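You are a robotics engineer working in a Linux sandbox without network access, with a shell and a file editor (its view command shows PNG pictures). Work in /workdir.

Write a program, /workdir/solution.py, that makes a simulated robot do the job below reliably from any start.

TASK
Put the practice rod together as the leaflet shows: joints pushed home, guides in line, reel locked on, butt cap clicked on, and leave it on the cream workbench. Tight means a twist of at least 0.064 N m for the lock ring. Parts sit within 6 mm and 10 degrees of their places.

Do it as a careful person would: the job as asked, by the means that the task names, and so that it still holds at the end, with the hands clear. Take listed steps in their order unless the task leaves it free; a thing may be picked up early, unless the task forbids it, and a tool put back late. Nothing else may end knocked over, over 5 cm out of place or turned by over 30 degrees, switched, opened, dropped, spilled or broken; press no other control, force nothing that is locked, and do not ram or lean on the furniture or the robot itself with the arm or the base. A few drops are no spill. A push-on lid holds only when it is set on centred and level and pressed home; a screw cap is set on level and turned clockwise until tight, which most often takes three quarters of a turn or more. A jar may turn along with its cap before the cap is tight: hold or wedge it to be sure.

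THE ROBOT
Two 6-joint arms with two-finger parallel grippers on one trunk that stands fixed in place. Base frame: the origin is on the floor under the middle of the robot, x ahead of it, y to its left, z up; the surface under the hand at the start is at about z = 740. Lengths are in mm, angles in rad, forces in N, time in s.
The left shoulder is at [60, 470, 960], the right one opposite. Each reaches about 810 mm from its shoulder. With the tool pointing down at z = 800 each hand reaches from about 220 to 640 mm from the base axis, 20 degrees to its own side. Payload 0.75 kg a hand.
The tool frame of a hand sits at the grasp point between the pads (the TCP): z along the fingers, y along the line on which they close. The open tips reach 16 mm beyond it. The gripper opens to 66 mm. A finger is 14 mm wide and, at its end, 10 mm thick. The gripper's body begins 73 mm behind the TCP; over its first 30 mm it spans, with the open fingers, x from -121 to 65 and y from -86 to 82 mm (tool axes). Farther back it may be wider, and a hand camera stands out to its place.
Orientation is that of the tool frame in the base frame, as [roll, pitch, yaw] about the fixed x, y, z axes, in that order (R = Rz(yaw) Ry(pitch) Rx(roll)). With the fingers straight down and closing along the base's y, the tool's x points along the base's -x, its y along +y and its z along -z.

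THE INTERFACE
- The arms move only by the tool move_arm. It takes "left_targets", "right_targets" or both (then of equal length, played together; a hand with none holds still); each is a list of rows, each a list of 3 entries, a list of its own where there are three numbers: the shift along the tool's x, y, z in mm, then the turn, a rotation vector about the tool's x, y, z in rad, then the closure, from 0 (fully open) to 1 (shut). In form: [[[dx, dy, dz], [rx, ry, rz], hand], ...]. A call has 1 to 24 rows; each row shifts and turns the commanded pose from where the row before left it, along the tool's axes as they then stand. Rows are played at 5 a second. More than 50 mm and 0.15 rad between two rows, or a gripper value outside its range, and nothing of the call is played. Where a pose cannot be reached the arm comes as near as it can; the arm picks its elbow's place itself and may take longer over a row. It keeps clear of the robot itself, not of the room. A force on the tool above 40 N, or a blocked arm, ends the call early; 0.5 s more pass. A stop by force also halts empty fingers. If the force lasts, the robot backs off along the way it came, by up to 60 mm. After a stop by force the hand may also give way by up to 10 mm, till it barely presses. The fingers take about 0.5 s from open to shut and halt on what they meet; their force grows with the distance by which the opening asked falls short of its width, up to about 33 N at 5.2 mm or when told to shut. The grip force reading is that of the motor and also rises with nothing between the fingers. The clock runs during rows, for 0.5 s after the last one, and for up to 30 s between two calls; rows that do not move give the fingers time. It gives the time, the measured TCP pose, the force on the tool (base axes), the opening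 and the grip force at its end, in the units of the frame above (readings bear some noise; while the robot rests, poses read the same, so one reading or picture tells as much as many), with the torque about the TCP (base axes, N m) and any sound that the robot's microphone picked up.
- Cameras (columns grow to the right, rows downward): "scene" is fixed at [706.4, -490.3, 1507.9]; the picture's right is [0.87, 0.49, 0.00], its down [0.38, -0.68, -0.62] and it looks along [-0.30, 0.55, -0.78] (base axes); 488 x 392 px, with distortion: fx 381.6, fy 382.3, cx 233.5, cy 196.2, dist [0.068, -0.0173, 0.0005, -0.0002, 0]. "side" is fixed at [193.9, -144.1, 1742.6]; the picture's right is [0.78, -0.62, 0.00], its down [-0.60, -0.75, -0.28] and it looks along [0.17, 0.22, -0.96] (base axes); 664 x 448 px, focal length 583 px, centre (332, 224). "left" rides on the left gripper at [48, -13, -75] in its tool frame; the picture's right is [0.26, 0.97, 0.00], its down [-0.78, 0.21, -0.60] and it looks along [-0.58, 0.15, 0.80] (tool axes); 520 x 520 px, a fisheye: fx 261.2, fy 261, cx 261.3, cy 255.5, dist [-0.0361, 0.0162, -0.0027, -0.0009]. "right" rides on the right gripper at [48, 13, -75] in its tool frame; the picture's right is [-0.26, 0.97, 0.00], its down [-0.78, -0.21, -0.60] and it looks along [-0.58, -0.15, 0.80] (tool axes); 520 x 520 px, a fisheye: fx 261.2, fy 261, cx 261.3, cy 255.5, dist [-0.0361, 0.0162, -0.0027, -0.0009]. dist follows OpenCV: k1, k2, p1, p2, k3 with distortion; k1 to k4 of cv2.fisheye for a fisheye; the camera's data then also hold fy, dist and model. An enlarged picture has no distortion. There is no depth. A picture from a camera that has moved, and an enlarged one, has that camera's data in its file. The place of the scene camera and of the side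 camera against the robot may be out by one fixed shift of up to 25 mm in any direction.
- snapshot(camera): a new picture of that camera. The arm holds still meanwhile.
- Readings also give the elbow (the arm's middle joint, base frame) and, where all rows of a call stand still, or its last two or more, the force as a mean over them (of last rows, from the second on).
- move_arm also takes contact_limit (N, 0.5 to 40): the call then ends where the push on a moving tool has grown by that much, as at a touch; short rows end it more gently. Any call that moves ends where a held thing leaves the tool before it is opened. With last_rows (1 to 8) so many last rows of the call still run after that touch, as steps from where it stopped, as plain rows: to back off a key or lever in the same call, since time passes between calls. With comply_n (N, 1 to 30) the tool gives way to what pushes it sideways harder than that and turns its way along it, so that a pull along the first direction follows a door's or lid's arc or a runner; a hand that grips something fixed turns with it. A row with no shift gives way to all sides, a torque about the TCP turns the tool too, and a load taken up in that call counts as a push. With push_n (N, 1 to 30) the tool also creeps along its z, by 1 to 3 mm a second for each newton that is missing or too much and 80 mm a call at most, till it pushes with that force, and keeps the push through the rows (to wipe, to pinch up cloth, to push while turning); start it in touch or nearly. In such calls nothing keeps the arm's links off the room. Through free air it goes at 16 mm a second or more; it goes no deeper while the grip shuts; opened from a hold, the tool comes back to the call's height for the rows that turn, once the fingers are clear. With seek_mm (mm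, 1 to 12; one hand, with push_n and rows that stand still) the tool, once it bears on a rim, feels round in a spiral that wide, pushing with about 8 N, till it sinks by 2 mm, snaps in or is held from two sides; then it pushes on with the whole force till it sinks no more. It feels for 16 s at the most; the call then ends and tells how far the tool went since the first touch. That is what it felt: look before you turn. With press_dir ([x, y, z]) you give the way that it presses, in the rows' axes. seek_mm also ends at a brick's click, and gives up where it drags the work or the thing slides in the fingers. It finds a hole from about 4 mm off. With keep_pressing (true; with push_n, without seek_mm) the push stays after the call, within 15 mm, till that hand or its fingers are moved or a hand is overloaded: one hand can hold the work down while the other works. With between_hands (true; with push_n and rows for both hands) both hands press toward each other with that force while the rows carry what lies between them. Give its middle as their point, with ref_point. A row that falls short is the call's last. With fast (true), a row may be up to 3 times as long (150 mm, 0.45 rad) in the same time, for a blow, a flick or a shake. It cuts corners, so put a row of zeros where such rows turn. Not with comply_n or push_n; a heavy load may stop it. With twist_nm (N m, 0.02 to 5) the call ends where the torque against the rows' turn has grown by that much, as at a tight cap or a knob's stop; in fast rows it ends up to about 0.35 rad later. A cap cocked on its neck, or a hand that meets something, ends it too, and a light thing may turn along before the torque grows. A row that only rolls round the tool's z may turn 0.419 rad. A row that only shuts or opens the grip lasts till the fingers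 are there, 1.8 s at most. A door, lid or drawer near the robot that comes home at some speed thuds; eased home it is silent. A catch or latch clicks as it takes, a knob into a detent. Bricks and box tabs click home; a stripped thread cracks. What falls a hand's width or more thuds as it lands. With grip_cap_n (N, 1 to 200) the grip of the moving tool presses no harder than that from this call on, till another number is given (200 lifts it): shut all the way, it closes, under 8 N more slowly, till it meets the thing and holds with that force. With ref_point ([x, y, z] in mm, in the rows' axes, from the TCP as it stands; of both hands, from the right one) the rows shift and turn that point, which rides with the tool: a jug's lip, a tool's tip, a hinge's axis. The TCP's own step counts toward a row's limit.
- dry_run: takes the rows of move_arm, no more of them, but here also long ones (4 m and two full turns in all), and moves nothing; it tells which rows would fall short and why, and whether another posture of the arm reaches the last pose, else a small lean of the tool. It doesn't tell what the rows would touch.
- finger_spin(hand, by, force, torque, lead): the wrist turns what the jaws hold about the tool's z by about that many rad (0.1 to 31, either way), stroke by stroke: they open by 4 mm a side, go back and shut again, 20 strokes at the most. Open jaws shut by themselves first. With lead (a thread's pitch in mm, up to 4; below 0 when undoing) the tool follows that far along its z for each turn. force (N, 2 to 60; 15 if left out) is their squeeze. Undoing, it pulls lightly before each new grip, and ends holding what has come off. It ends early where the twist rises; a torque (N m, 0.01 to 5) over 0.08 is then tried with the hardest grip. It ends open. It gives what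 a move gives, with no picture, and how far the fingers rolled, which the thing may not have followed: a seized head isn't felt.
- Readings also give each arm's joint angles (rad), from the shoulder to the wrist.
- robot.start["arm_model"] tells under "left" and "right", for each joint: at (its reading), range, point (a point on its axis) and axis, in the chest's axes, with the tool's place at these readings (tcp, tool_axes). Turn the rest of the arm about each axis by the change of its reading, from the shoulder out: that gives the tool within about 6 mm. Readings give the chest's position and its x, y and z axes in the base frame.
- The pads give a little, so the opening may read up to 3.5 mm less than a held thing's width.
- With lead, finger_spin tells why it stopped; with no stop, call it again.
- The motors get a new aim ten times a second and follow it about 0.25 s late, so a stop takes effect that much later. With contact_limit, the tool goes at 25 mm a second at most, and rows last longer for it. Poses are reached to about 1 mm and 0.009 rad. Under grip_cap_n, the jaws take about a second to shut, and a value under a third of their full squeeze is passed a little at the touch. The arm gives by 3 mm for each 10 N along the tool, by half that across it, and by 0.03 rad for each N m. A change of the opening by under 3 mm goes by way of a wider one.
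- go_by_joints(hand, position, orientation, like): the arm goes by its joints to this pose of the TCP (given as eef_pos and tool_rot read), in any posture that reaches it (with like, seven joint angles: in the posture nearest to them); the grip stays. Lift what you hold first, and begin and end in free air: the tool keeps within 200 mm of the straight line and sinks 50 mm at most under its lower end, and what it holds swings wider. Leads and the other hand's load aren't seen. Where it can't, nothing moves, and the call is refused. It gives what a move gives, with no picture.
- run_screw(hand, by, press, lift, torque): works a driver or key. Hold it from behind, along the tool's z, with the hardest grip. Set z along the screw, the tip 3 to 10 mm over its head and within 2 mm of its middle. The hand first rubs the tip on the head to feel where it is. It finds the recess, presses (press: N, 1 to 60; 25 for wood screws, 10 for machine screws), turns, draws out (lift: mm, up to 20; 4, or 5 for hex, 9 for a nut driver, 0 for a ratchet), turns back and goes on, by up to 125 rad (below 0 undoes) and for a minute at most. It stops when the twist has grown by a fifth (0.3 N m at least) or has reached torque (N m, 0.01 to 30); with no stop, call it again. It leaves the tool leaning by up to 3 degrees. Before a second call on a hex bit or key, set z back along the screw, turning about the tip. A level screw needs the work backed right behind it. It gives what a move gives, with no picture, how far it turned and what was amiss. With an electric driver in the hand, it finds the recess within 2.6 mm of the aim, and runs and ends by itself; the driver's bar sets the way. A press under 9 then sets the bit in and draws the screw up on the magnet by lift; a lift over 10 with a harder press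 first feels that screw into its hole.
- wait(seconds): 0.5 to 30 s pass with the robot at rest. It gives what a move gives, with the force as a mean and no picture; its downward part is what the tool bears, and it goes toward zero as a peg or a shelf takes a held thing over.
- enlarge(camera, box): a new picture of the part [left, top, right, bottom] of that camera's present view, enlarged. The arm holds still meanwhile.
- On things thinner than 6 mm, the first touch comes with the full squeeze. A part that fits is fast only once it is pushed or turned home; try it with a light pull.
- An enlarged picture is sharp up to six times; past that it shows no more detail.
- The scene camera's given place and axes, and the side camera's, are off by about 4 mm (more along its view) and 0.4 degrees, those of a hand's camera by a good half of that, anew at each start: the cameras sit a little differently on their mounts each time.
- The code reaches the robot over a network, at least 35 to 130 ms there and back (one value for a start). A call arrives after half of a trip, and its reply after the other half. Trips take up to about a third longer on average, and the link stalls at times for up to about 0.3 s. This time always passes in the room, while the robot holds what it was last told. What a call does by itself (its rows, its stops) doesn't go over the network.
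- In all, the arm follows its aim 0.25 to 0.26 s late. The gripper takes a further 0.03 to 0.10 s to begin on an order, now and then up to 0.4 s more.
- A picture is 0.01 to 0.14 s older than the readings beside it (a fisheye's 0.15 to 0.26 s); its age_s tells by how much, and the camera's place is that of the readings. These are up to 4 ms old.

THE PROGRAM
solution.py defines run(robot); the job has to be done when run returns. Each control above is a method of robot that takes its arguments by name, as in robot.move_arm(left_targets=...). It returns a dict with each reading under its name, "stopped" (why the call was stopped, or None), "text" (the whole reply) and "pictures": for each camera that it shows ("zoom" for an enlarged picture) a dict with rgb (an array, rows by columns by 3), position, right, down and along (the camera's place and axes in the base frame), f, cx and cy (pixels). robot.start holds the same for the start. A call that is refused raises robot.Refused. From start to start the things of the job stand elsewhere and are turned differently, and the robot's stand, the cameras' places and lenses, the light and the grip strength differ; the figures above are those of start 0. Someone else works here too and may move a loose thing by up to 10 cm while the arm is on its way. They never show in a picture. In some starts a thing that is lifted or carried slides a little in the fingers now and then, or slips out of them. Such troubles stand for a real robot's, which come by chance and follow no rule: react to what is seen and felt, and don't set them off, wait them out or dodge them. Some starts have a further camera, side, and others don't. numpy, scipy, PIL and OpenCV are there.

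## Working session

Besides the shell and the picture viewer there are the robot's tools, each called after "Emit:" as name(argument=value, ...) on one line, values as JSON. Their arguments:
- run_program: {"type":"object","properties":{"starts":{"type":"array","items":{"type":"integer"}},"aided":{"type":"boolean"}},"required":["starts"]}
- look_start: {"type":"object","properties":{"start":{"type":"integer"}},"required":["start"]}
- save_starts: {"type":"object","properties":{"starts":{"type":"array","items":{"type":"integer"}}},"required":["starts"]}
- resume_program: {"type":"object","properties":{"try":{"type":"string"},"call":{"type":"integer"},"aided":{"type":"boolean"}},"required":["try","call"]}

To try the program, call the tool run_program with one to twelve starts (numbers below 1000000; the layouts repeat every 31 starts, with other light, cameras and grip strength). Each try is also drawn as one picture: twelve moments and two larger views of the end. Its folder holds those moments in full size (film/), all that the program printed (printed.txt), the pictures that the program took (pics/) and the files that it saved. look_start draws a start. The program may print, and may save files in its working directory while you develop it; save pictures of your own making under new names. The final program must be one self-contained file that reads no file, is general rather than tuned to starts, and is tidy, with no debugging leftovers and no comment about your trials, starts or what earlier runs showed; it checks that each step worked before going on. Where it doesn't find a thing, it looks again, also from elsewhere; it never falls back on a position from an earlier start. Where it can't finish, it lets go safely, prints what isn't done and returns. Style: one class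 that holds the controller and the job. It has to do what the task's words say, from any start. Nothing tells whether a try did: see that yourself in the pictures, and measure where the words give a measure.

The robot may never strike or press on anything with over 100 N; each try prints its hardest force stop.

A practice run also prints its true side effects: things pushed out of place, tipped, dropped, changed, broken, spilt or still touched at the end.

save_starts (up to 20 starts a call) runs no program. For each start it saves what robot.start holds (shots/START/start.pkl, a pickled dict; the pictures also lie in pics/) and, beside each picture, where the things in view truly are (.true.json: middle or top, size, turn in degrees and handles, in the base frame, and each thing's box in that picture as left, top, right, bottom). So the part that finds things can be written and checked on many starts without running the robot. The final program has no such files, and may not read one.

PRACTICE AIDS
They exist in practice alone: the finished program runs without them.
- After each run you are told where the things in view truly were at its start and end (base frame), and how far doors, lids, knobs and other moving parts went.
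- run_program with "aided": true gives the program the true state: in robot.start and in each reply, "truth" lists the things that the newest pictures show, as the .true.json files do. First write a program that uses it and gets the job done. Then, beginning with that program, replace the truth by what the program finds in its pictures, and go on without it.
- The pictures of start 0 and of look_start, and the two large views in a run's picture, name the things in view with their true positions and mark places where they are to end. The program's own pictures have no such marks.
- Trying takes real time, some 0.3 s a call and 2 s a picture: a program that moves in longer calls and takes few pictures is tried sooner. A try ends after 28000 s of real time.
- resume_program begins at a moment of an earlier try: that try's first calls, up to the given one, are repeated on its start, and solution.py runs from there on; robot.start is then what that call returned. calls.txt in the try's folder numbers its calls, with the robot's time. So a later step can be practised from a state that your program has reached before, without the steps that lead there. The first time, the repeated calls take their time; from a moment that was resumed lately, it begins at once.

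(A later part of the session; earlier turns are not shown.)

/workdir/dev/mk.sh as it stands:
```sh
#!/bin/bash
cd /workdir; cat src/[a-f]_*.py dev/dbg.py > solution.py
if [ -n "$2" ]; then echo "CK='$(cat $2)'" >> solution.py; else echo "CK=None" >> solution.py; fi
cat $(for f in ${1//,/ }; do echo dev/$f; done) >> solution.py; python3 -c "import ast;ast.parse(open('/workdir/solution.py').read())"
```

View /workdir/v/s1.png

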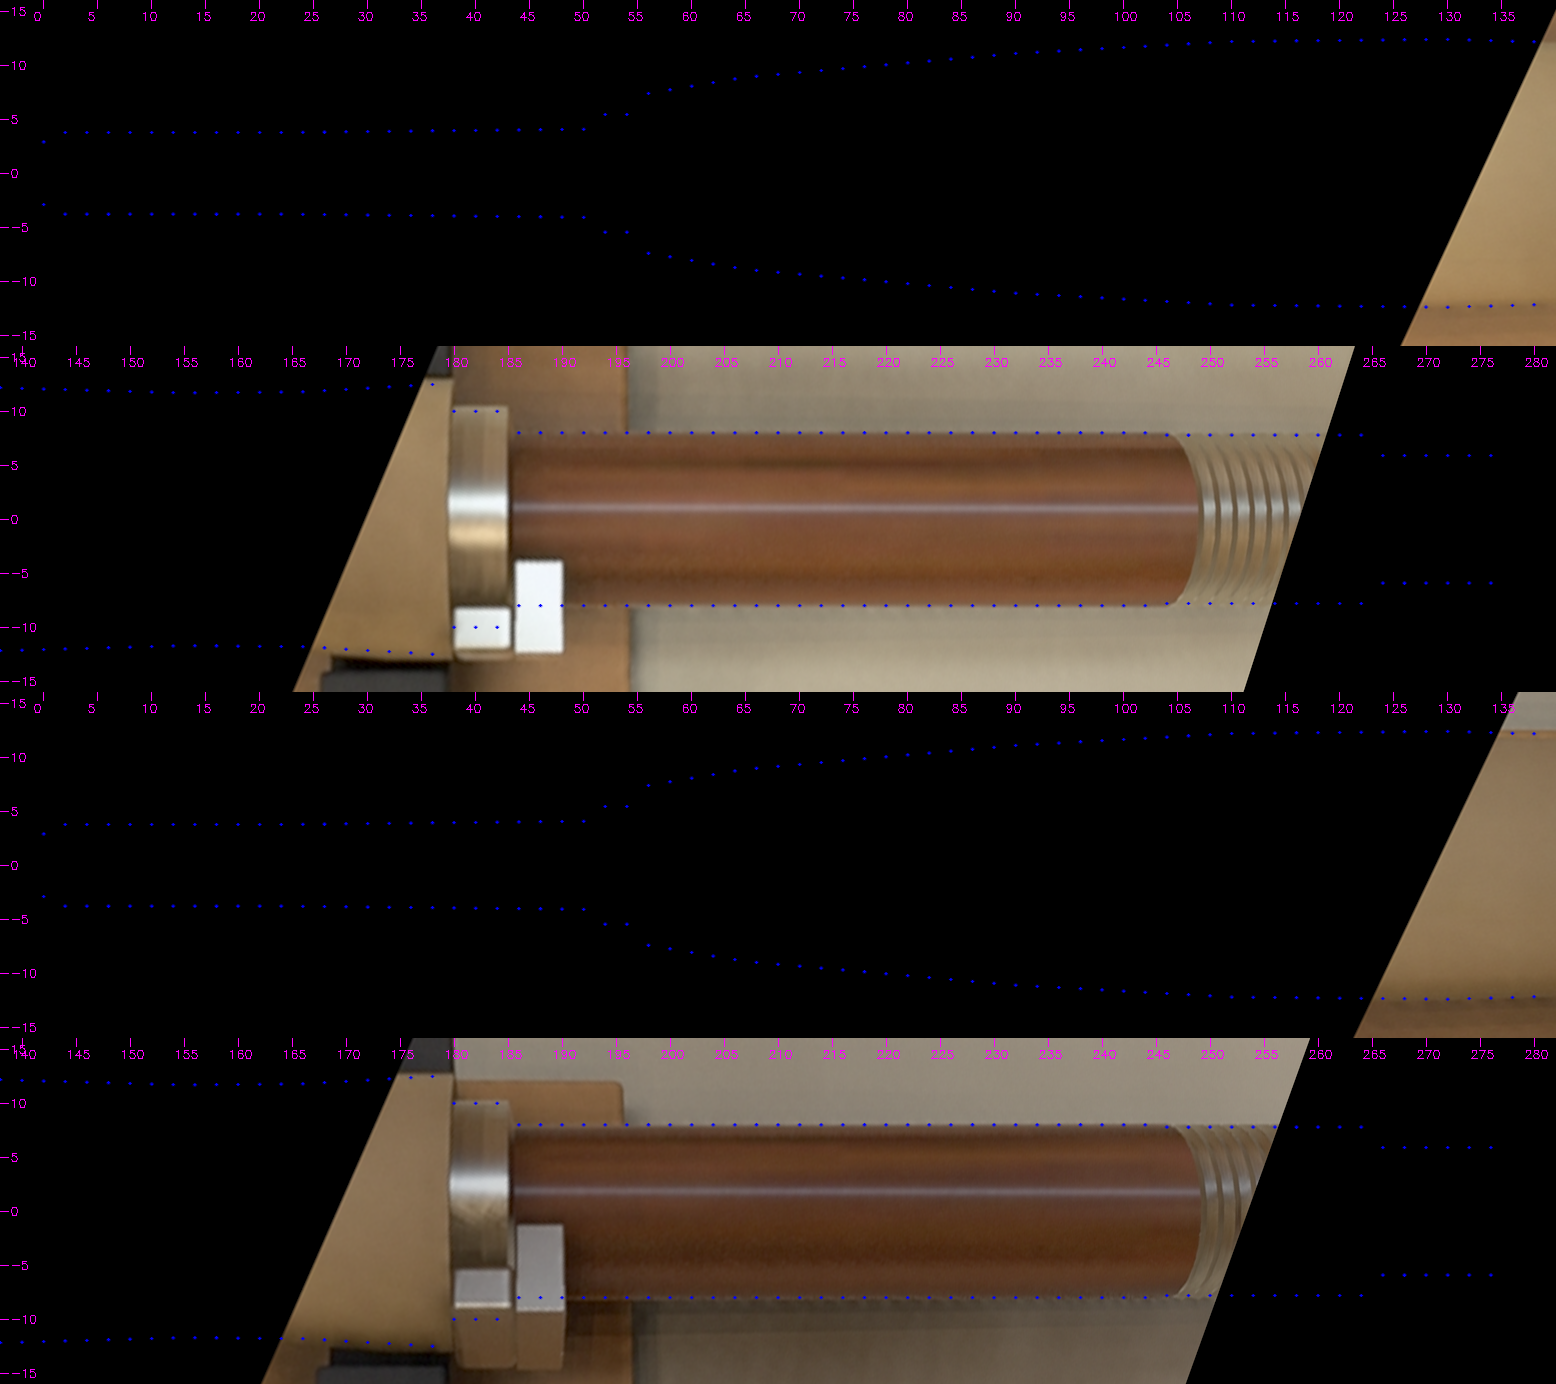

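```bash
cd /workdir && wc -l src/*.py dev/*.py dev/mk.sh && cat src/a_geom.py src/b_parts.py
```

```text
    76 src/a_geom.py
   114 src/b_parts.py
   282 src/c_vis.py
   120 src/d_arm.py
   330 src/e_ctrl.py
   234 src/f_job.py
    35 dev/V.py
     9 dev/a4.py
    45 dev/common.py
    12 dev/d.py
    73 dev/dbg.py
    13 dev/e1.py
    28 dev/e10.py
    13 dev/e11.py
    18 dev/e12.py
    16 dev/e13.py
    18 dev/e14.py
    26 dev/e15.py
     5 dev/e16.py
    28 dev/e17.py
    40 dev/e2.py
    23 dev/e3.py
    22 dev/e4.py
    32 dev/e5.py
    46 dev/e6.py
    21 dev/e7.py
    21 dev/e8.py
    21 dev/e9.py
    55 dev/fake.py
   105 dev/lib0.py
    16 dev/sh.py
     5 dev/sub.py
    25 dev/t1.py
     9 dev/t10.py
    15 dev/t11.py
    26 dev/t12.py
    30 dev/t13.py
    12 dev/t14.py
    22 dev/t15.py
    21 dev/t16.py
    55 dev/t2.py
     7 dev/t3.py
    18 dev/t4.py
     8 dev/t5.py
    22 dev/t6.py
    11 dev/t7.py
    11 dev/t8.py
     7 dev/t9.py
    56 dev/x1.py
    14 dev/x2.py
     4 dev/mk.sh
  2275 total
"""Puts the practice rod together with two arms, guided by the hand cameras."""
from types import SimpleNamespace as Bag

import cv2
import numpy as np
from scipy.optimize import least_squares
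from scipy.spatial import ConvexHull
from scipy.spatial.distance import cdist
from scipy.spatial.transform import Rotation

X, Y, Z = np.eye(3)
DEG = np.pi / 180


# ---------------------------------------------------------------- geometry

def rot(v):
    return Rotation.from_rotvec(v).as_matrix()


def turn(axis, a):
    c, s, R = np.cos(a), np.sin(a), np.eye(3)
    i, k = (axis + 1) % 3, (axis + 2) % 3
    R[i, i], R[i, k], R[k, i], R[k, k] = c, -s, s, c
    return R


def rotvec(R):
    return Rotation.from_matrix(R).as_rotvec()


def norm(v):
    return np.linalg.norm(v, axis=-1)


def unit(v):
    v = np.asarray(v, float)
    return v / (norm(v)[..., None] + 1e-12)


def pose(R=np.eye(3), p=(0, 0, 0)):
    T = np.eye(4)
    T[:3, :3], T[:3, 3] = R, p
    return T


def shift(*p):
    return pose(p=np.ravel(p))


def spin(v, about=(0, 0, 0)):
    """The turn by rotation vector v about a point."""
    R = rot(v)
    return pose(R, about - R @ about)


def inv(T):
    return pose(T[:3, :3].T, -T[:3, :3].T @ T[:3, 3])


def at(T, P):
    return np.asarray(P, float) @ T[:3, :3].T + T[:3, 3]


def axes_xz(x, z):
    """Axes with x as given and z as near to the given z as can be."""
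    y = unit(np.cross(z, x))
    return np.column_stack([unit(x), y, np.cross(unit(x), y)])


def heading(a):
    return np.array([np.cos(a), np.sin(a), 0.0])


def wrap(a):
    return (a + np.pi) % (2 * np.pi) - np.pi


# --------------------------------------------------------------- the parts

# Ranges of log(R/G), log(B/G) and log(brightest channel).
COLOURS = {
    'red': ((0.85, 9), (-0.45, 0.6), (4.4, 9)),
    'yellow': ((-0.05, 0.38), (-9, -0.85), (4.3, 9)),
    'green': ((-9, -0.2), (-9, -0.2), (3.6, 9)),
    'blue': ((-9, -0.1), (0.33, 9), (3.8, 9)),
    'white': ((-0.1, 0.25), (-0.42, 0.1), (4.8, 9)),
    'brown': ((0.42, 1.0), (-0.62, 0.0), (3.3, 5.15)),
    'grey': ((-0.05, 0.3), (-0.4, 0.1), (3.7, 4.95)),
    'cork': ((0.2, 0.45), (-0.7, -0.33), (4.6, 9)),
    'teal': ((-9, -0.08), (-0.1, 0.33), (3.0, 9)),
    'black': ((-0.3, 0.45), (-0.5, 0.3), (0, 4.45)),
}


def lathe(parts, rims=(), T=np.eye(4)):
    """A solid turned about x, from parts (s0, s1, r0, r1, colour) and rims (s, r) that show as lines."""
    return Bag(kind='lathe', parts=parts, rims=rims, T=T,
               s=np.ravel([p[:2] for p in parts]), r=np.ravel([p[2:4] for p in parts]))


def wire(points, gauge):
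    return Bag(kind='wire', points=np.array(points, float), gauge=gauge)


def hull(corners, colour=None):
    corners = np.array(corners, float)
    h = ConvexHull(corners)
    edges = [(*corners[np.intersect1d(h.simplices[i], h.simplices[j])], h.equations[[i, j]])
             for i in range(len(h.simplices)) for j in h.neighbors[i]
             if i < j and h.equations[i, :3] @ h.equations[j, :3] < 0.9999]
    return Bag(kind='hull', planes=h.equations, edges=edges, corners=corners, colour=colour)


def box(xs, ys, zs, colour=None):
    return hull([(x, y, z) for x in xs for y in ys for z in zs], colour)


def placed(shape, T):
    """A copy of a shape, moved by T."""
    return [lathe(s.parts, s.rims, T @ s.T) if s.kind == 'lathe' else
            wire(at(T, s.points), s.gauge) if s.kind == 'wire' else hull(at(T, s.corners), s.colour) for s in shape]


def fingers(width):
    """Both fingers in the tool's frame."""
    corners = [(5.4, -0.2, 16.4), (5, 2.6, 16.4), (32, 6.6, -56), (32, 7, -90), (32, 52, -90), (32, 50, -56), (24, 42, -42)]
    return [hull([(3.3 + k * x, side * (width / 2 + y), z) for x, y, z in corners for k in (-1, 1)], 'black')
            for side in (-1, 1)]


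def finger_outline(width):
    """The fingers' edges that stand out against the room in the hand camera's picture."""
    corners = np.array([(-22.8, 5.6, -45), (-1.84, 0, 16.2), (8.44, 0, 16.2), (7.97, 2.4, 16.2), (13.5, 12.7, -10)])
    line = np.vstack([np.linspace(a, b, n, endpoint=False) for a, b, n in zip(corners, corners[1:], (20, 8, 1, 12))])
    return [wire((line + Y * width / 2) * [1, side, 1], 0) for side in (-1, 1)]


# A rod part's frame: origin at its thin end, x toward the butt, z toward the guides.
# Radii of spigot, blank (thin and thick end) and ferrule; places and height of the guides.
SECTIONS = {
    'red': Bag(spigot=1.0, blank=(1.3, 2.0), ferrule=3.65, guides=(60, 126), height=7.0),
    'yellow': Bag(spigot=1.85, blank=(1.9, 2.7), ferrule=4.2, guides=(60, 126), height=8.3),
    'green': Bag(spigot=2.4, blank=(2.5, 3.3), ferrule=4.7, guides=(100,), height=9.6),
    'blue': Bag(spigot=2.9, blank=(3.0, 3.75), ferrule=5.2, guides=(100,), height=13.5),
    'white': Bag(spigot=3.45, blank=(3.5, 4.2), ferrule=5.8, guides=(100,), height=15.0),
}
SPIGOT, LENGTH, BUTT, DOT = 24.0, 200.0, 277.0, 1.22
PITCH = LENGTH - SPIGOT


def blank_radius(name, s):
    if name == 'butt':
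        return 3.8 + 0.01 * (s - SPIGOT)
    k = SECTIONS[name]
    return float(np.interp(s, (SPIGOT, 150, 176.5), (*k.blank, k.ferrule)))


def section(name):
    k = SECTIONS[name]
    start = 13 if name == 'red' else SPIGOT
    parts = [(0, 1.3, k.spigot - 0.8, k.spigot, None), (1.3, start, k.spigot, k.spigot, None if name == 'red' else 'grey')]
    rims = [(0, k.spigot - 0.8), (start, k.spigot), (176.5, k.ferrule), (LENGTH, k.ferrule)]
    cuts = [start, *[g + d for g in k.guides for d in (-18.7, -7.5, 7.5, 17.5)], 150, 176.5]
    for i, (a, b) in enumerate(zip(cuts, cuts[1:])):
        wrapped = i % 2 and b < 150
        parts.append((a, b, *[blank_radius(name, s) + 0.2 * wrapped for s in (a, b)], name if wrapped else 'brown'))
    parts.append((176.5, LENGTH, k.ferrule, k.ferrule, name))
    shape, a = [lathe(parts, rims)], np.linspace(-np.pi, np.pi, 17)
    for g in k.guides:
        snake = k.height < 10
        r = (k.height - (0 if snake else 2.3)) / 2
        z = blank_radius(name, g) + k.height - r + r * np.cos(a)
        shape.append(wire(np.column_stack([g + snake * 2.1 * a, HAND * r * np.sin(a), z]), 0.3 if snake else 0.7))
    return shape


def butt():
    cork = [(56, 7.4), (65, 8.9), (90, 11.1), (110, 12.2), (130, 12.4), (155, 11.7), (166, 11.8), (180, 12.6)]
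    parts = [(0, 1.5, 2.9, 3.78, None), (1.5, 24, 3.78, 3.78, 'grey'), (24, 52, 3.8, 4.1, 'brown'), (52, 56, 5.45, 5.45, None),
             *[(a, b, ra, rb, 'cork') for (a, ra), (b, rb) in zip(cork, cork[1:])],
             (180, 185, 10, 10, None), (185, 246, 8, 8, 'brown'), (246, 266, 7.8, 7.8, None), (266, 276, 5.9, 5.9, None),
             (276, 277, 5.9, 5, None)]
    rims = [(0, 2.9), (24, 3.8), (52, 4.1), (56, 7.4), (180, 12.6), (185, 10), (246, 8), (266, 7.8), (277, 5)]
    return [lathe(parts, rims), box((180, 185), (-8, 8), (8, 11.6)), box((185, 189.5), (-8, 8), (4, 11.9))]


HAND = 1
SHAPES = {**{name: section(name) for name in SECTIONS}, 'butt': butt()}
ORDER = (*SECTIONS, 'butt')
```

```bash
cd /workdir && cat src/c_vis.py src/d_arm.py
```

```text
# ------------------------------------------------------------------ vision

def project(view, P):
    """Pixels of points P (any leading shape) given in the frame that view.T stands in."""
    C = (P - view.T[:3, 3]) @ view.T[:3, :3]
    x, y, z, k = C[..., 0], C[..., 1], C[..., 2], view.dist
    if view.model == 'fisheye':
        r = np.hypot(x, y) + 1e-9
        t = np.minimum(np.arctan2(r, z), 1.5)
        t2 = t * t
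        s = t * (1 + t2 * (k[0] + t2 * (k[1] + t2 * (k[2] + t2 * k[3])))) / r
    else:
        s = 1 / np.maximum(z, 1.0)
        if k is not None:
            r2 = np.minimum((x * x + y * y) * s * s, 2.0)
            s = s * (1 + r2 * (k[0] + r2 * k[1]))
    return np.stack([x * s, y * s], -1) * view.f + view.c


def sight_lines(view, uv):
    """Directions in which the pixels uv look."""
    x = (np.asarray(uv, float) - view.c) / view.f
    d, k = norm(x)[..., None] + 1e-9, view.dist
    t = d.copy()
    for _ in range(6 if k is not None else 0):
        t = d / (1 + k[0] * t ** 2 + k[1] * t ** 4)
    if view.model != 'fisheye':
        t = np.arctan(t)
    return np.concatenate([x / d * np.sin(t), np.cos(t)], -1) @ view.T[:3, :3].T


def make_view(pic, T=None):
    if T is None:
        u, _, vt = np.linalg.svd(np.column_stack([pic['right'], pic['down'], pic['along']]))
        T = pose(u @ vt, pic['position'])
    return Bag(rgb=np.asarray(pic['rgb'], np.float32), T=T, model=pic.get('model'), dist=pic.get('dist'),
               f=np.array([pic['f'], pic.get('fy', pic['f'])]), c=np.array([pic['cx'], pic['cy']]), maps={})


def in_view(view, uv, margin=3):
    h, w = view.rgb.shape[:2]
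    ok = (uv.min(-1) > margin) & (uv[..., 0] < w - 1 - margin) & (uv[..., 1] < h - 1 - margin)
    return ok & (norm(uv - view.c) < 272 - margin) if view.model == 'fisheye' else ok


def sample(image, uv):
    uv = np.asarray(uv, np.float32)
    flat = uv.reshape(-1, uv.shape[-2], 2)
    return cv2.remap(image, flat, None, cv2.INTER_LINEAR).reshape(uv.shape[:-1] + image.shape[2:])


def layer(view, name, blur=0):
    """How much each pixel has a colour; under 'edge', the edges' strength and doubled direction."""
    if (name, blur) not in view.maps:
        if blur:
            out = cv2.GaussianBlur(layer(view, name), (0, 0), blur)
        elif name == 'edge':
            image = cv2.GaussianBlur(np.sqrt(view.rgb + 6), (0, 0), 0.7)
            gx, gy = (cv2.Sobel(image, -1, *d, scale=1 / 8) for d in ((1, 0), (0, 1)))
            xx, yy, xy = (gx * gx).sum(2), (gy * gy).sum(2), (gx * gy).sum(2)
            size = np.sqrt(xx + yy) + 1e-6
            out = np.dstack([xx - yy, 2 * xy]) / (size * (size + 0.6))[..., None]
        else:
            R, G, B = np.moveaxis(cv2.GaussianBlur(view.rgb, (0, 0), 0.6) + 6, 2, 0)
            out = np.ones_like(R)
            features = np.log(R / G), np.log(B / G), np.log(np.maximum(np.maximum(R, G), B))
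            for value, (low, high), soft in zip(features, COLOURS[name], (0.1, 0.12, 0.25)):
                out *= np.clip(np.minimum(value - low, high - value) / soft + 0.5, 0, 1)
        view.maps[name, blur] = out.astype(np.float32)
    return view.maps[name, blur]


def hides(solid, eye, P):
    """Whether a solid stands between the eye and each of the points P."""
    if solid.kind == 'wire':
        return np.zeros(len(P), bool)
    way = unit(eye - P)
    if solid.kind == 'hull':
        height = P @ solid.planes[:, :3].T + solid.planes[:, 3] + 0.05
        rate = way @ solid.planes[:, :3].T + 1e-9
        enter = np.where(rate < 0, -height / rate, 0).max(1)
        return np.maximum(enter, 0) < np.where(rate > 0, -height / rate, norm(eye - P)[:, None]).min(1)
    Q = at(inv(solid.T), P[:, None] + way[:, None] * np.geomspace(0.6, 80, 24)[:, None])
    return (np.hypot(Q[..., 1], Q[..., 2]) < np.interp(Q[..., 0], solid.s, solid.r, 0, 0) - 0.1).any(1)


def solid_marks(solid, eye, step):
    """Rows of (point, direction, weight) on a solid's edges, and of (point, colour) on its skin."""
    edges, skin = [], []

    def along(a, b):
        n = max(1, int(round(norm(b - a) / step)))
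        return a + np.outer((np.arange(n) + 0.5) / n, b - a)

    if solid.kind == 'wire':
        P, D = (solid.points[1:] + solid.points[:-1]) / 2, np.diff(solid.points, axis=0)
        return [(P + side * solid.gauge * unit(np.cross(D, eye - P)), D, 0.5) for side in (-1, 1)], []
    if solid.kind == 'hull':
        for a, b, planes in solid.edges:
            facing = (planes[:, :3] @ eye + planes[:, 3] > 0).sum()
            if facing:
                edges.append((along(a, b), b - a, 1.0 if facing == 1 else 0.3))
                skin.append((along(a, b) + 1.5 * unit(solid.corners.mean(0) - (a + b) / 2) + 2 * unit(eye - a), solid.colour))
        return edges, skin
    e = at(inv(solid.T), eye)
    out, facing = np.hypot(e[1], e[2]) + 1e-6, np.arctan2(e[2], e[1])

    def round_(s, r, a):
        return at(solid.T, np.stack(np.broadcast_arrays(s, r * np.cos(a), r * np.sin(a)), -1))

    def circle(s, r):
        a = np.linspace(0, 2 * np.pi, max(10, int(6.3 * r / step)), endpoint=False) + facing
        return round_(s, r, a), round_(s, r, a + 0.01) - round_(s, r, a - 0.01)

    for s0, s1, r0, r1, colour in solid.parts:
        touch = (r0 + (r1 - r0) / (s1 - s0) * (e[0] - s0)) / out
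        for side in (-1, 1) if abs(touch) < 1 else ():
            a, b = (round_(s, r, facing + side * np.arccos(touch)) for s, r in ((s0, r0), (s1, r1)))
            edges.append((along(a, b), b - a, 1.0))
            skin.append((along(*(round_(s, r + 0.2, facing + side * 0.5) for s, r in ((s0, r0), (s1, r1)))), colour))
    for s, r in solid.rims:
        edges.append((*circle(s, r), 1.0))
    return edges, skin


def marks(view, shape, T, screens, step):
    """The edge and skin points of a shape at pose T that the view can see, in the shape's frame."""
    eye = at(inv(T), view.T[:3, 3])
    edges, skin = [], []
    for solid in shape:
        e, k = solid_marks(solid, eye, step)
        edges += [np.column_stack([P, unit(D) * np.ones_like(P), np.full(len(P), w)]) for P, D, w in e]
        skin += [np.column_stack([P, np.full(len(P), list(COLOURS).index(c))]) for P, c in k if c]

    def visible(rows):
        P = rows[:, :3]
        seen = in_view(view, project(view, at(T, P)))
        for place, solids in ((T, shape), *screens):
            M = inv(place) @ T
            for solid in solids:
                seen &= ~hides(solid, at(M, eye), at(M, P))
        return rows[seen]

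    edges = visible(np.vstack(edges))
    ends = project(view, at(T, [edges[:, :3], edges[:, :3] + step * edges[:, 3:6]]))
    edges[:, 6] *= np.clip(norm(ends[1] - ends[0]) / 3.5, 0.05, 1)
    return edges, visible(np.vstack(skin + [np.zeros((0, 4))]))


def edge_normals(view, edges, T):
    P = at(T, edges[:, :3])
    uv = project(view, P)
    t = unit(project(view, P + 0.1 * edges[:, 3:6] @ T[:3, :3].T) - uv)
    return uv, np.column_stack([-t[:, 1], t[:, 0]])


def likeness(view, edges, skin, T, poses, blur):
    """For each of many poses near T: how well the edges, and how well the colours, are met."""
    def pixels(rows):
        return project(view, rows[:, :3] @ poses[:, :3, :3].transpose(0, 2, 1) + poses[:, None, :3, 3])

    if not len(edges):
        return np.zeros((2, len(poses)))
    n = edge_normals(view, edges, T)[1]
    doubled = np.column_stack([n[:, 0] ** 2 - n[:, 1] ** 2, 2 * n[:, 0] * n[:, 1]]) * edges[:, 6:]
    lines = (sample(layer(view, 'edge', blur), pixels(edges)) * doubled).sum((1, 2)) / edges[:, 6].sum()
    colour, total = np.zeros(len(poses)), 1e-9
    for k in np.unique(skin[:, 3]):
        rows = skin[skin[:, 3] == k]
        weight = np.sqrt(len(rows))
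        colour += weight * sample(layer(view, list(COLOURS)[int(k)], blur), pixels(rows)).mean(1)
        total += weight
    return np.array([lines, colour / total])


def edge_offsets(view, uv, n, reach):
    """How far along n the nearest strong edge lies from each pixel, and how sure that is."""
    d = np.linspace(-1.5 * reach, 1.5 * reach, 25)
    line = uv[:, None] + n[:, None] * d[:, None]
    t = n[:, None, ::-1] * [1, -1]
    slope = sum(sample(view.rgb, line + k * t + 0.7 * n[:, None]) - sample(view.rgb, line + k * t - 0.7 * n[:, None])
                for k in (-1, 0, 1))
    size = norm(slope) / 3
    peak = np.zeros_like(size, bool)
    peak[:, 1:-1] = (size[:, 1:-1] >= size[:, :-2]) & (size[:, 1:-1] > size[:, 2:])
    worth = peak * size / (size + 20) * np.exp(-0.5 * (d / reach) ** 2)
    i = np.clip(worth.argmax(1), 1, len(d) - 2)
    a, b, c = (size[np.arange(len(i)), i + k] for k in (-1, 0, 1))
    fine = np.clip((a - c) / (2 * np.minimum(a - 2 * b + c, -1e-6)), -1, 1)
    return d[i] + fine * (d[1] - d[0]), peak.any(1) * np.clip((b - 6) / 14, 0, 1)


def nudger(frame, spread):
    """Makes motions from rows of six numbers, in units of `spread`: mm along, then degrees about, a frame's axes."""
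    spread = np.array(spread, float) * [1, 1, 1, DEG, DEG, DEG]

    def motions(z):
        M = np.tile(np.eye(4), (len(z), 1, 1))
        M[:, :3, :3], M[:, :3, 3] = rot(z[:, 3:] * spread[3:]), z[:, :3] * spread[:3]
        return frame @ M @ inv(frame)

    return motions


def hunt(sightings, screens, step):
    """A random search on blurred colours and edges. A sighting is (view, shape, poses from six numbers)."""
    z, root, dice = np.zeros(6), np.eye(6), np.random.default_rng(0)
    for turn in range(12):
        trials = np.vstack([z, z + dice.standard_normal((800 if turn < 2 else 250, 6)) @ root.T])
        score = -0.002 * (trials ** 2).sum(1)
        if turn % 3 == 0:
            seen = [marks(view, shape, poses(z[None])[0], screens, 2 * step) for view, shape, poses in sightings]
        for (view, _, poses), (edges, skin) in zip(sightings, seen):
            if len(edges):
                M = poses(trials)
                P = edges[::4, :3] @ M[:60, :3, :3].transpose(0, 2, 1) + M[:60, None, :3, 3]
                blur = int(2 ** np.clip(np.round(np.log2(0.3 * np.sqrt(project(view, P).var(0).mean()) + 1e-3)), 0, 4))
                lines, colour = likeness(view, edges, skin, M[0], M, blur)
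                score += (np.sqrt(blur) * lines + colour) / len(sightings)
        best = trials[np.argsort(-score)[:20]]
        z = best.mean(0)
        root = np.linalg.cholesky(0.8 * np.cov(best.T) + 0.2 * root @ root.T + 1e-9 * np.eye(6))
    return z


def polish(sightings, z, screens, step, slacks=(1.2, 1.0, 0.8, 0.6, 0.5, 0.4, 0.4)):
    """Least squares on the edges. Gives the numbers found and, for each sighting, how well it is met."""
    for turn, slack in enumerate(slacks):
        H, g, results = np.eye(len(z)), -z, []
        nearby = [poses(z + np.vstack([0 * z, 1e-3 * H])) for _, _, poses in sightings]
        if turn % 3 == 0:
            seen = [marks(view, shape, M[0], screens, step) for (view, shape, _), M in zip(sightings, nearby)]
        for (view, _, _), M, (edges, skin) in zip(sightings, nearby, seen):
            results.append(Bag(T=M[0], edges=0.0, colour=0.0, count=edges[:, 6].sum()))
            if not len(edges):
                continue
            uv, n = edge_normals(view, edges, M[0])
            scale = view.f[0] / norm(at(M[0], edges[:, :3]) - view.T[:3, 3]).mean()
            reach = slack * max(2.5, scale)
            d, sure = edge_offsets(view, uv, n, reach)
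            J = ((project(view, edges[:, :3] @ M[1:, :3, :3].transpose(0, 2, 1) + M[1:, None, :3, 3]) - uv) * n).sum(2).T
            w = edges[:, 6] * sure / (1 + (d / (0.5 * reach)) ** 2) / max(0.7, 0.25 * scale) ** 2
            H, g = H + 1e6 * J.T @ (J * w[:, None]), g + 1e3 * J.T @ (w * d)
            results[-1].edges = (edges[:, 6] * sure * (abs(d) < 1.2 * reach)).sum() / results[-1].count
            if turn == len(slacks) - 1:
                results[-1].colour = likeness(view, edges, skin, M[0], M[:1], 1)[1, 0]
        z = z + np.linalg.solve(H, g)
    return z, results


def fit(view, shape, T, frame, spread, screens=(), step=2.0):
    """Moves a shape from pose T, which is in doubt by `spread` in `frame`, till it lies on its image."""
    motions = nudger(frame, spread)
    sightings = [(view, shape, lambda z: motions(z) @ T)]
    return polish(sightings, hunt(sightings, screens, step), screens, step)[1][0]


def find_dot(view, name, T, s, slide):
    """The slide and the roll that bring the dot at s of a rod part at T onto the dot in the picture, or None."""
    cuts = (25, 33, 43) if s < 100 else (166, 176.5, 190)
    blank = [lathe([(a, b, blank_radius(name, a), blank_radius(name, b), None) for a, b in zip(cuts, cuts[1:])])]
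    aside = nudger(T @ shift(s, 0, 0), (0.01, 0.5, 0.5, 0.01, 0.5, 0.5))
    T = polish([(view, blank, lambda z: aside(z) @ T)], np.zeros(6), (), 0.5, (0.6, 0.4, 0.3, 0.25))[1][0].T
    eye, r, a = at(inv(T), view.T[:3, 3]), blank_radius(name, s), np.linspace(0, 2 * np.pi, 25)
    rolls = [roll for roll in np.arange(-30, 31, 2) * DEG if np.cos(roll - np.arctan2(-eye[1], eye[2])) > 0.3]
    if not rolls:
        return None
    trials = np.array([T @ shift(s + d, 0, 0) @ pose(turn(0, roll)) for roll in rolls for d in np.arange(-slide, slide, 0.4)])
    rim = np.column_stack([DOT * np.cos(a), DOT * np.sin(a), np.full(len(a), r + 0.08)])
    P = np.vstack([rim[:-1:2] * [0.7, 0.7, 1], [(x, y, r) for x in (-1.6 * DOT, 1.6 * DOT) for y in (-0.5, 0, 0.5)]])
    uv = project(view, P @ trials[:, :3, :3].transpose(0, 2, 1) + trials[:, None, :3, 3])
    light = np.log(sample(view.rgb, uv)[..., 1] + 8)
    contrast = np.sort(light[:, :12])[:, :3].mean(1) - np.maximum(light[:, 12:15].mean(1), light[:, 15:].mean(1))
    contrast *= in_view(view, uv).all(1)
    M = trials[contrast.argmax()]
    around = nudger(M, (0.5, 0.01, 0.01, 8, 0.01, 0.01))
    found = polish([(view, [wire(rim, 0)], lambda z: around(z) @ M)], np.zeros(6), (), 1, (0.5, 0.4, 0.3, 0.25))[1][0]
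    log('   dot', contrast.max(), found.edges, rotvec((inv(T) @ found.T)[:3, :3])[0] / DEG, (inv(T) @ found.T)[0, 3])
    d = gap(shift(s, 0, 0), inv(T) @ found.T)
    return d[[0, 3]] if contrast.max() > 0.2 and found.edges > 0.45 else None


# ---------------------------------------------------------------- the arms

HANDS = ('left', 'right')
OTHER = {'left': 'right', 'right': 'left'}
SIDE = {'left': 1, 'right': -1}
SHOULDER = {h: np.array([60, 470 * SIDE[h], 960.0]) for h in HANDS}
SENSE = {h: np.array([-SIDE[h], 1, 1, -SIDE[h], 1, -SIDE[h]]) for h in HANDS}
UPPER, FORE, WRIST, KINK = 305.85, 300.0, 199.75, 0.19595
LIMITS = np.array([(-3.05, 3.05), (-1.81, 1.22), (0.04, 3.10), (-3.05, 3.05), (-1.83, 2.19), (-3.05, 3.05)])
WEIGHT = np.array([3, 3, 2.5, 1, 1, 0.6])
PAD = np.array([3.3, 0, 5.0])


def links(hand, q):
    """Elbow, wrist and tool pose at the joint angles q."""
    base = turn(2, q[0])
    elbow = SHOULDER[hand] + UPPER * (base @ turn(1, q[1] + KINK))[:, 2]
    fore = base @ turn(1, q[1] + q[2] - np.pi / 2)
    wrist = elbow + FORE * fore[:, 0]
    R = fore @ turn(0, q[3]) @ turn(1, q[4]) @ turn(0, q[5]) @ turn(1, np.pi / 2)
    return elbow, wrist, pose(R, wrist + WRIST * R[:, 2])


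def forward(hand, q):
    return links(hand, q)[2]


def leeway(q):
    """How far each joint is from its limits, and the wrist from lying straight."""
    return np.r_[np.minimum(q - LIMITS[:, 0], LIMITS[:, 1] - q), abs(q[4]) - 0.2]


def posture(hand, T, margin=0.0, bend=1):
    """The joint angles that put the tool at T, the wrist bent down (1) or up (-1); None if there are none."""
    w = T[:3, 3] - WRIST * T[:3, 2] - SHOULDER[hand]
    d = norm(w)
    if not 60 < d < UPPER + FORE - 2 - 100 * margin:
        return None
    q0 = np.arctan2(w[1], w[0])
    q1 = np.arccos(w[2] / d) - np.arccos((UPPER ** 2 + d * d - FORE ** 2) / (2 * UPPER * d)) - KINK
    q2 = np.pi + KINK - np.arccos((UPPER ** 2 + FORE ** 2 - d * d) / (2 * UPPER * FORE))
    M = (turn(2, q0) @ turn(1, q1 + q2 - np.pi / 2)).T @ T[:3, :3]
    q3, q4 = np.arctan2(bend * M[1, 2], -bend * M[2, 2]), bend * np.arccos(np.clip(M[0, 2], -1, 1))
    N = (turn(0, q3) @ turn(1, q4)).T @ M
    q = np.array([q0, q1, q2, q3, q4, np.arctan2(N[1, 0], -N[2, 0])])
    return q if leeway(q).min() > margin else None


def gap(A, B):
    """Shift and turn that lead from pose A to pose B, in the outer frame's axes."""
    return np.r_[B[:3, 3] - A[:3, 3], rotvec(B[:3, :3] @ A[:3, :3].T)]


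def between(A, B, t):
    d = t * gap(A, B)
    return pose(rot(d[3:]) @ A[:3, :3], A[:3, 3] + d[:3])


def grasp(part, s, way, facing, tilt=0.0, pad=PAD):
    """The tool pose that holds a rod part at s, reaching in along `way`.

    The hand's camera lies toward the butt (facing 1) or toward the tip (-1); the fingers
    lean that way by `tilt`.
    """
    R = axes_xz(facing * part[:3, 0], way) @ turn(1, tilt)
    return pose(R, at(part, s * X) - R @ pad)


def grip_roll(H):
    """From which side a hand holds a rod part: 0 with the guides turned away from it."""
    return np.arctan2(-H[2, 1], H[2, 2])


FINGER_BALLS = np.array([(3, side * y, z, r) for side in (-1, 1)
                         for y, z, r in ((2, 10, 7), (6, -3, 12), (12, -22, 18), (24, -48, 26))], float)
HAND_BALLS = np.array([(0, y, -88, 34 - abs(y) / 8) for y in (-62, -31, 0, 31, 62)] + [
    (50, -13, -80, 18), (-92, 0, -96, 33), (-50, 0, -105, 24), (0, 0, -125, 42), (0, 0, -162, 48)])
ALONG_ARM = np.linspace(0, 1, 7)[:, None]


def at4(T, B):
    """Balls (x, y, z, radius), moved by T."""
    B = np.reshape(B, (-1, 4))
    return np.column_stack([at(T, B[:, :3]), B[:, 3]])


def hand_balls(hand, width):
    """Balls that cover the fingers (the first eight) and the rest of a hand, in the tool's frame."""
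    return np.vstack([FINGER_BALLS + np.sign(FINGER_BALLS) * [0, width / 2, 0, 0], HAND_BALLS * [1, SIDE[hand], 1, 1]])


def balls(hand, q, width, load=()):
    """Balls that cover a hand, its arm, and what it holds."""
    elbow, wrist, T = links(hand, q)
    arm = np.vstack([np.r_[a, ra] + ALONG_ARM * np.r_[b - a, rb - ra]
                     for a, b, ra, rb in ((wrist, elbow, 48, 42), (elbow, SHOULDER[hand], 55, 60))])
    return at4(T, hand_balls(hand, width)), arm, at4(T, load)


def apart(a, b):
    """The least distance between two sets of balls."""
    if not len(a) or not len(b):
        return 1e3
    return (cdist(a[:, :3], b[:, :3]) - a[:, 3:] - b[:, 3]).min()


def room_clearance(B, back):
    """How far balls stay from the things on the bench, the robot's deck, the leaflet and the next benches."""
    x, y, z, r = B.T
    deck = np.hypot(np.maximum(x - 195, 0), np.maximum(z - 832, 0))
    leaflet = np.maximum((back - x + 0.45 * (z - 740)) * 0.91, z - 1010)
    beside = np.maximum(620 - abs(y), z - 1020)
    return (np.min([z - 780, deck, leaflet, beside, 850 - x], 0) - r).min()


def rod_balls(start, end, radius=9):
    s = np.linspace(start, end, int((end - start) / 18) + 2)
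    return np.column_stack([np.outer(s, X), np.full(len(s), radius)])
```

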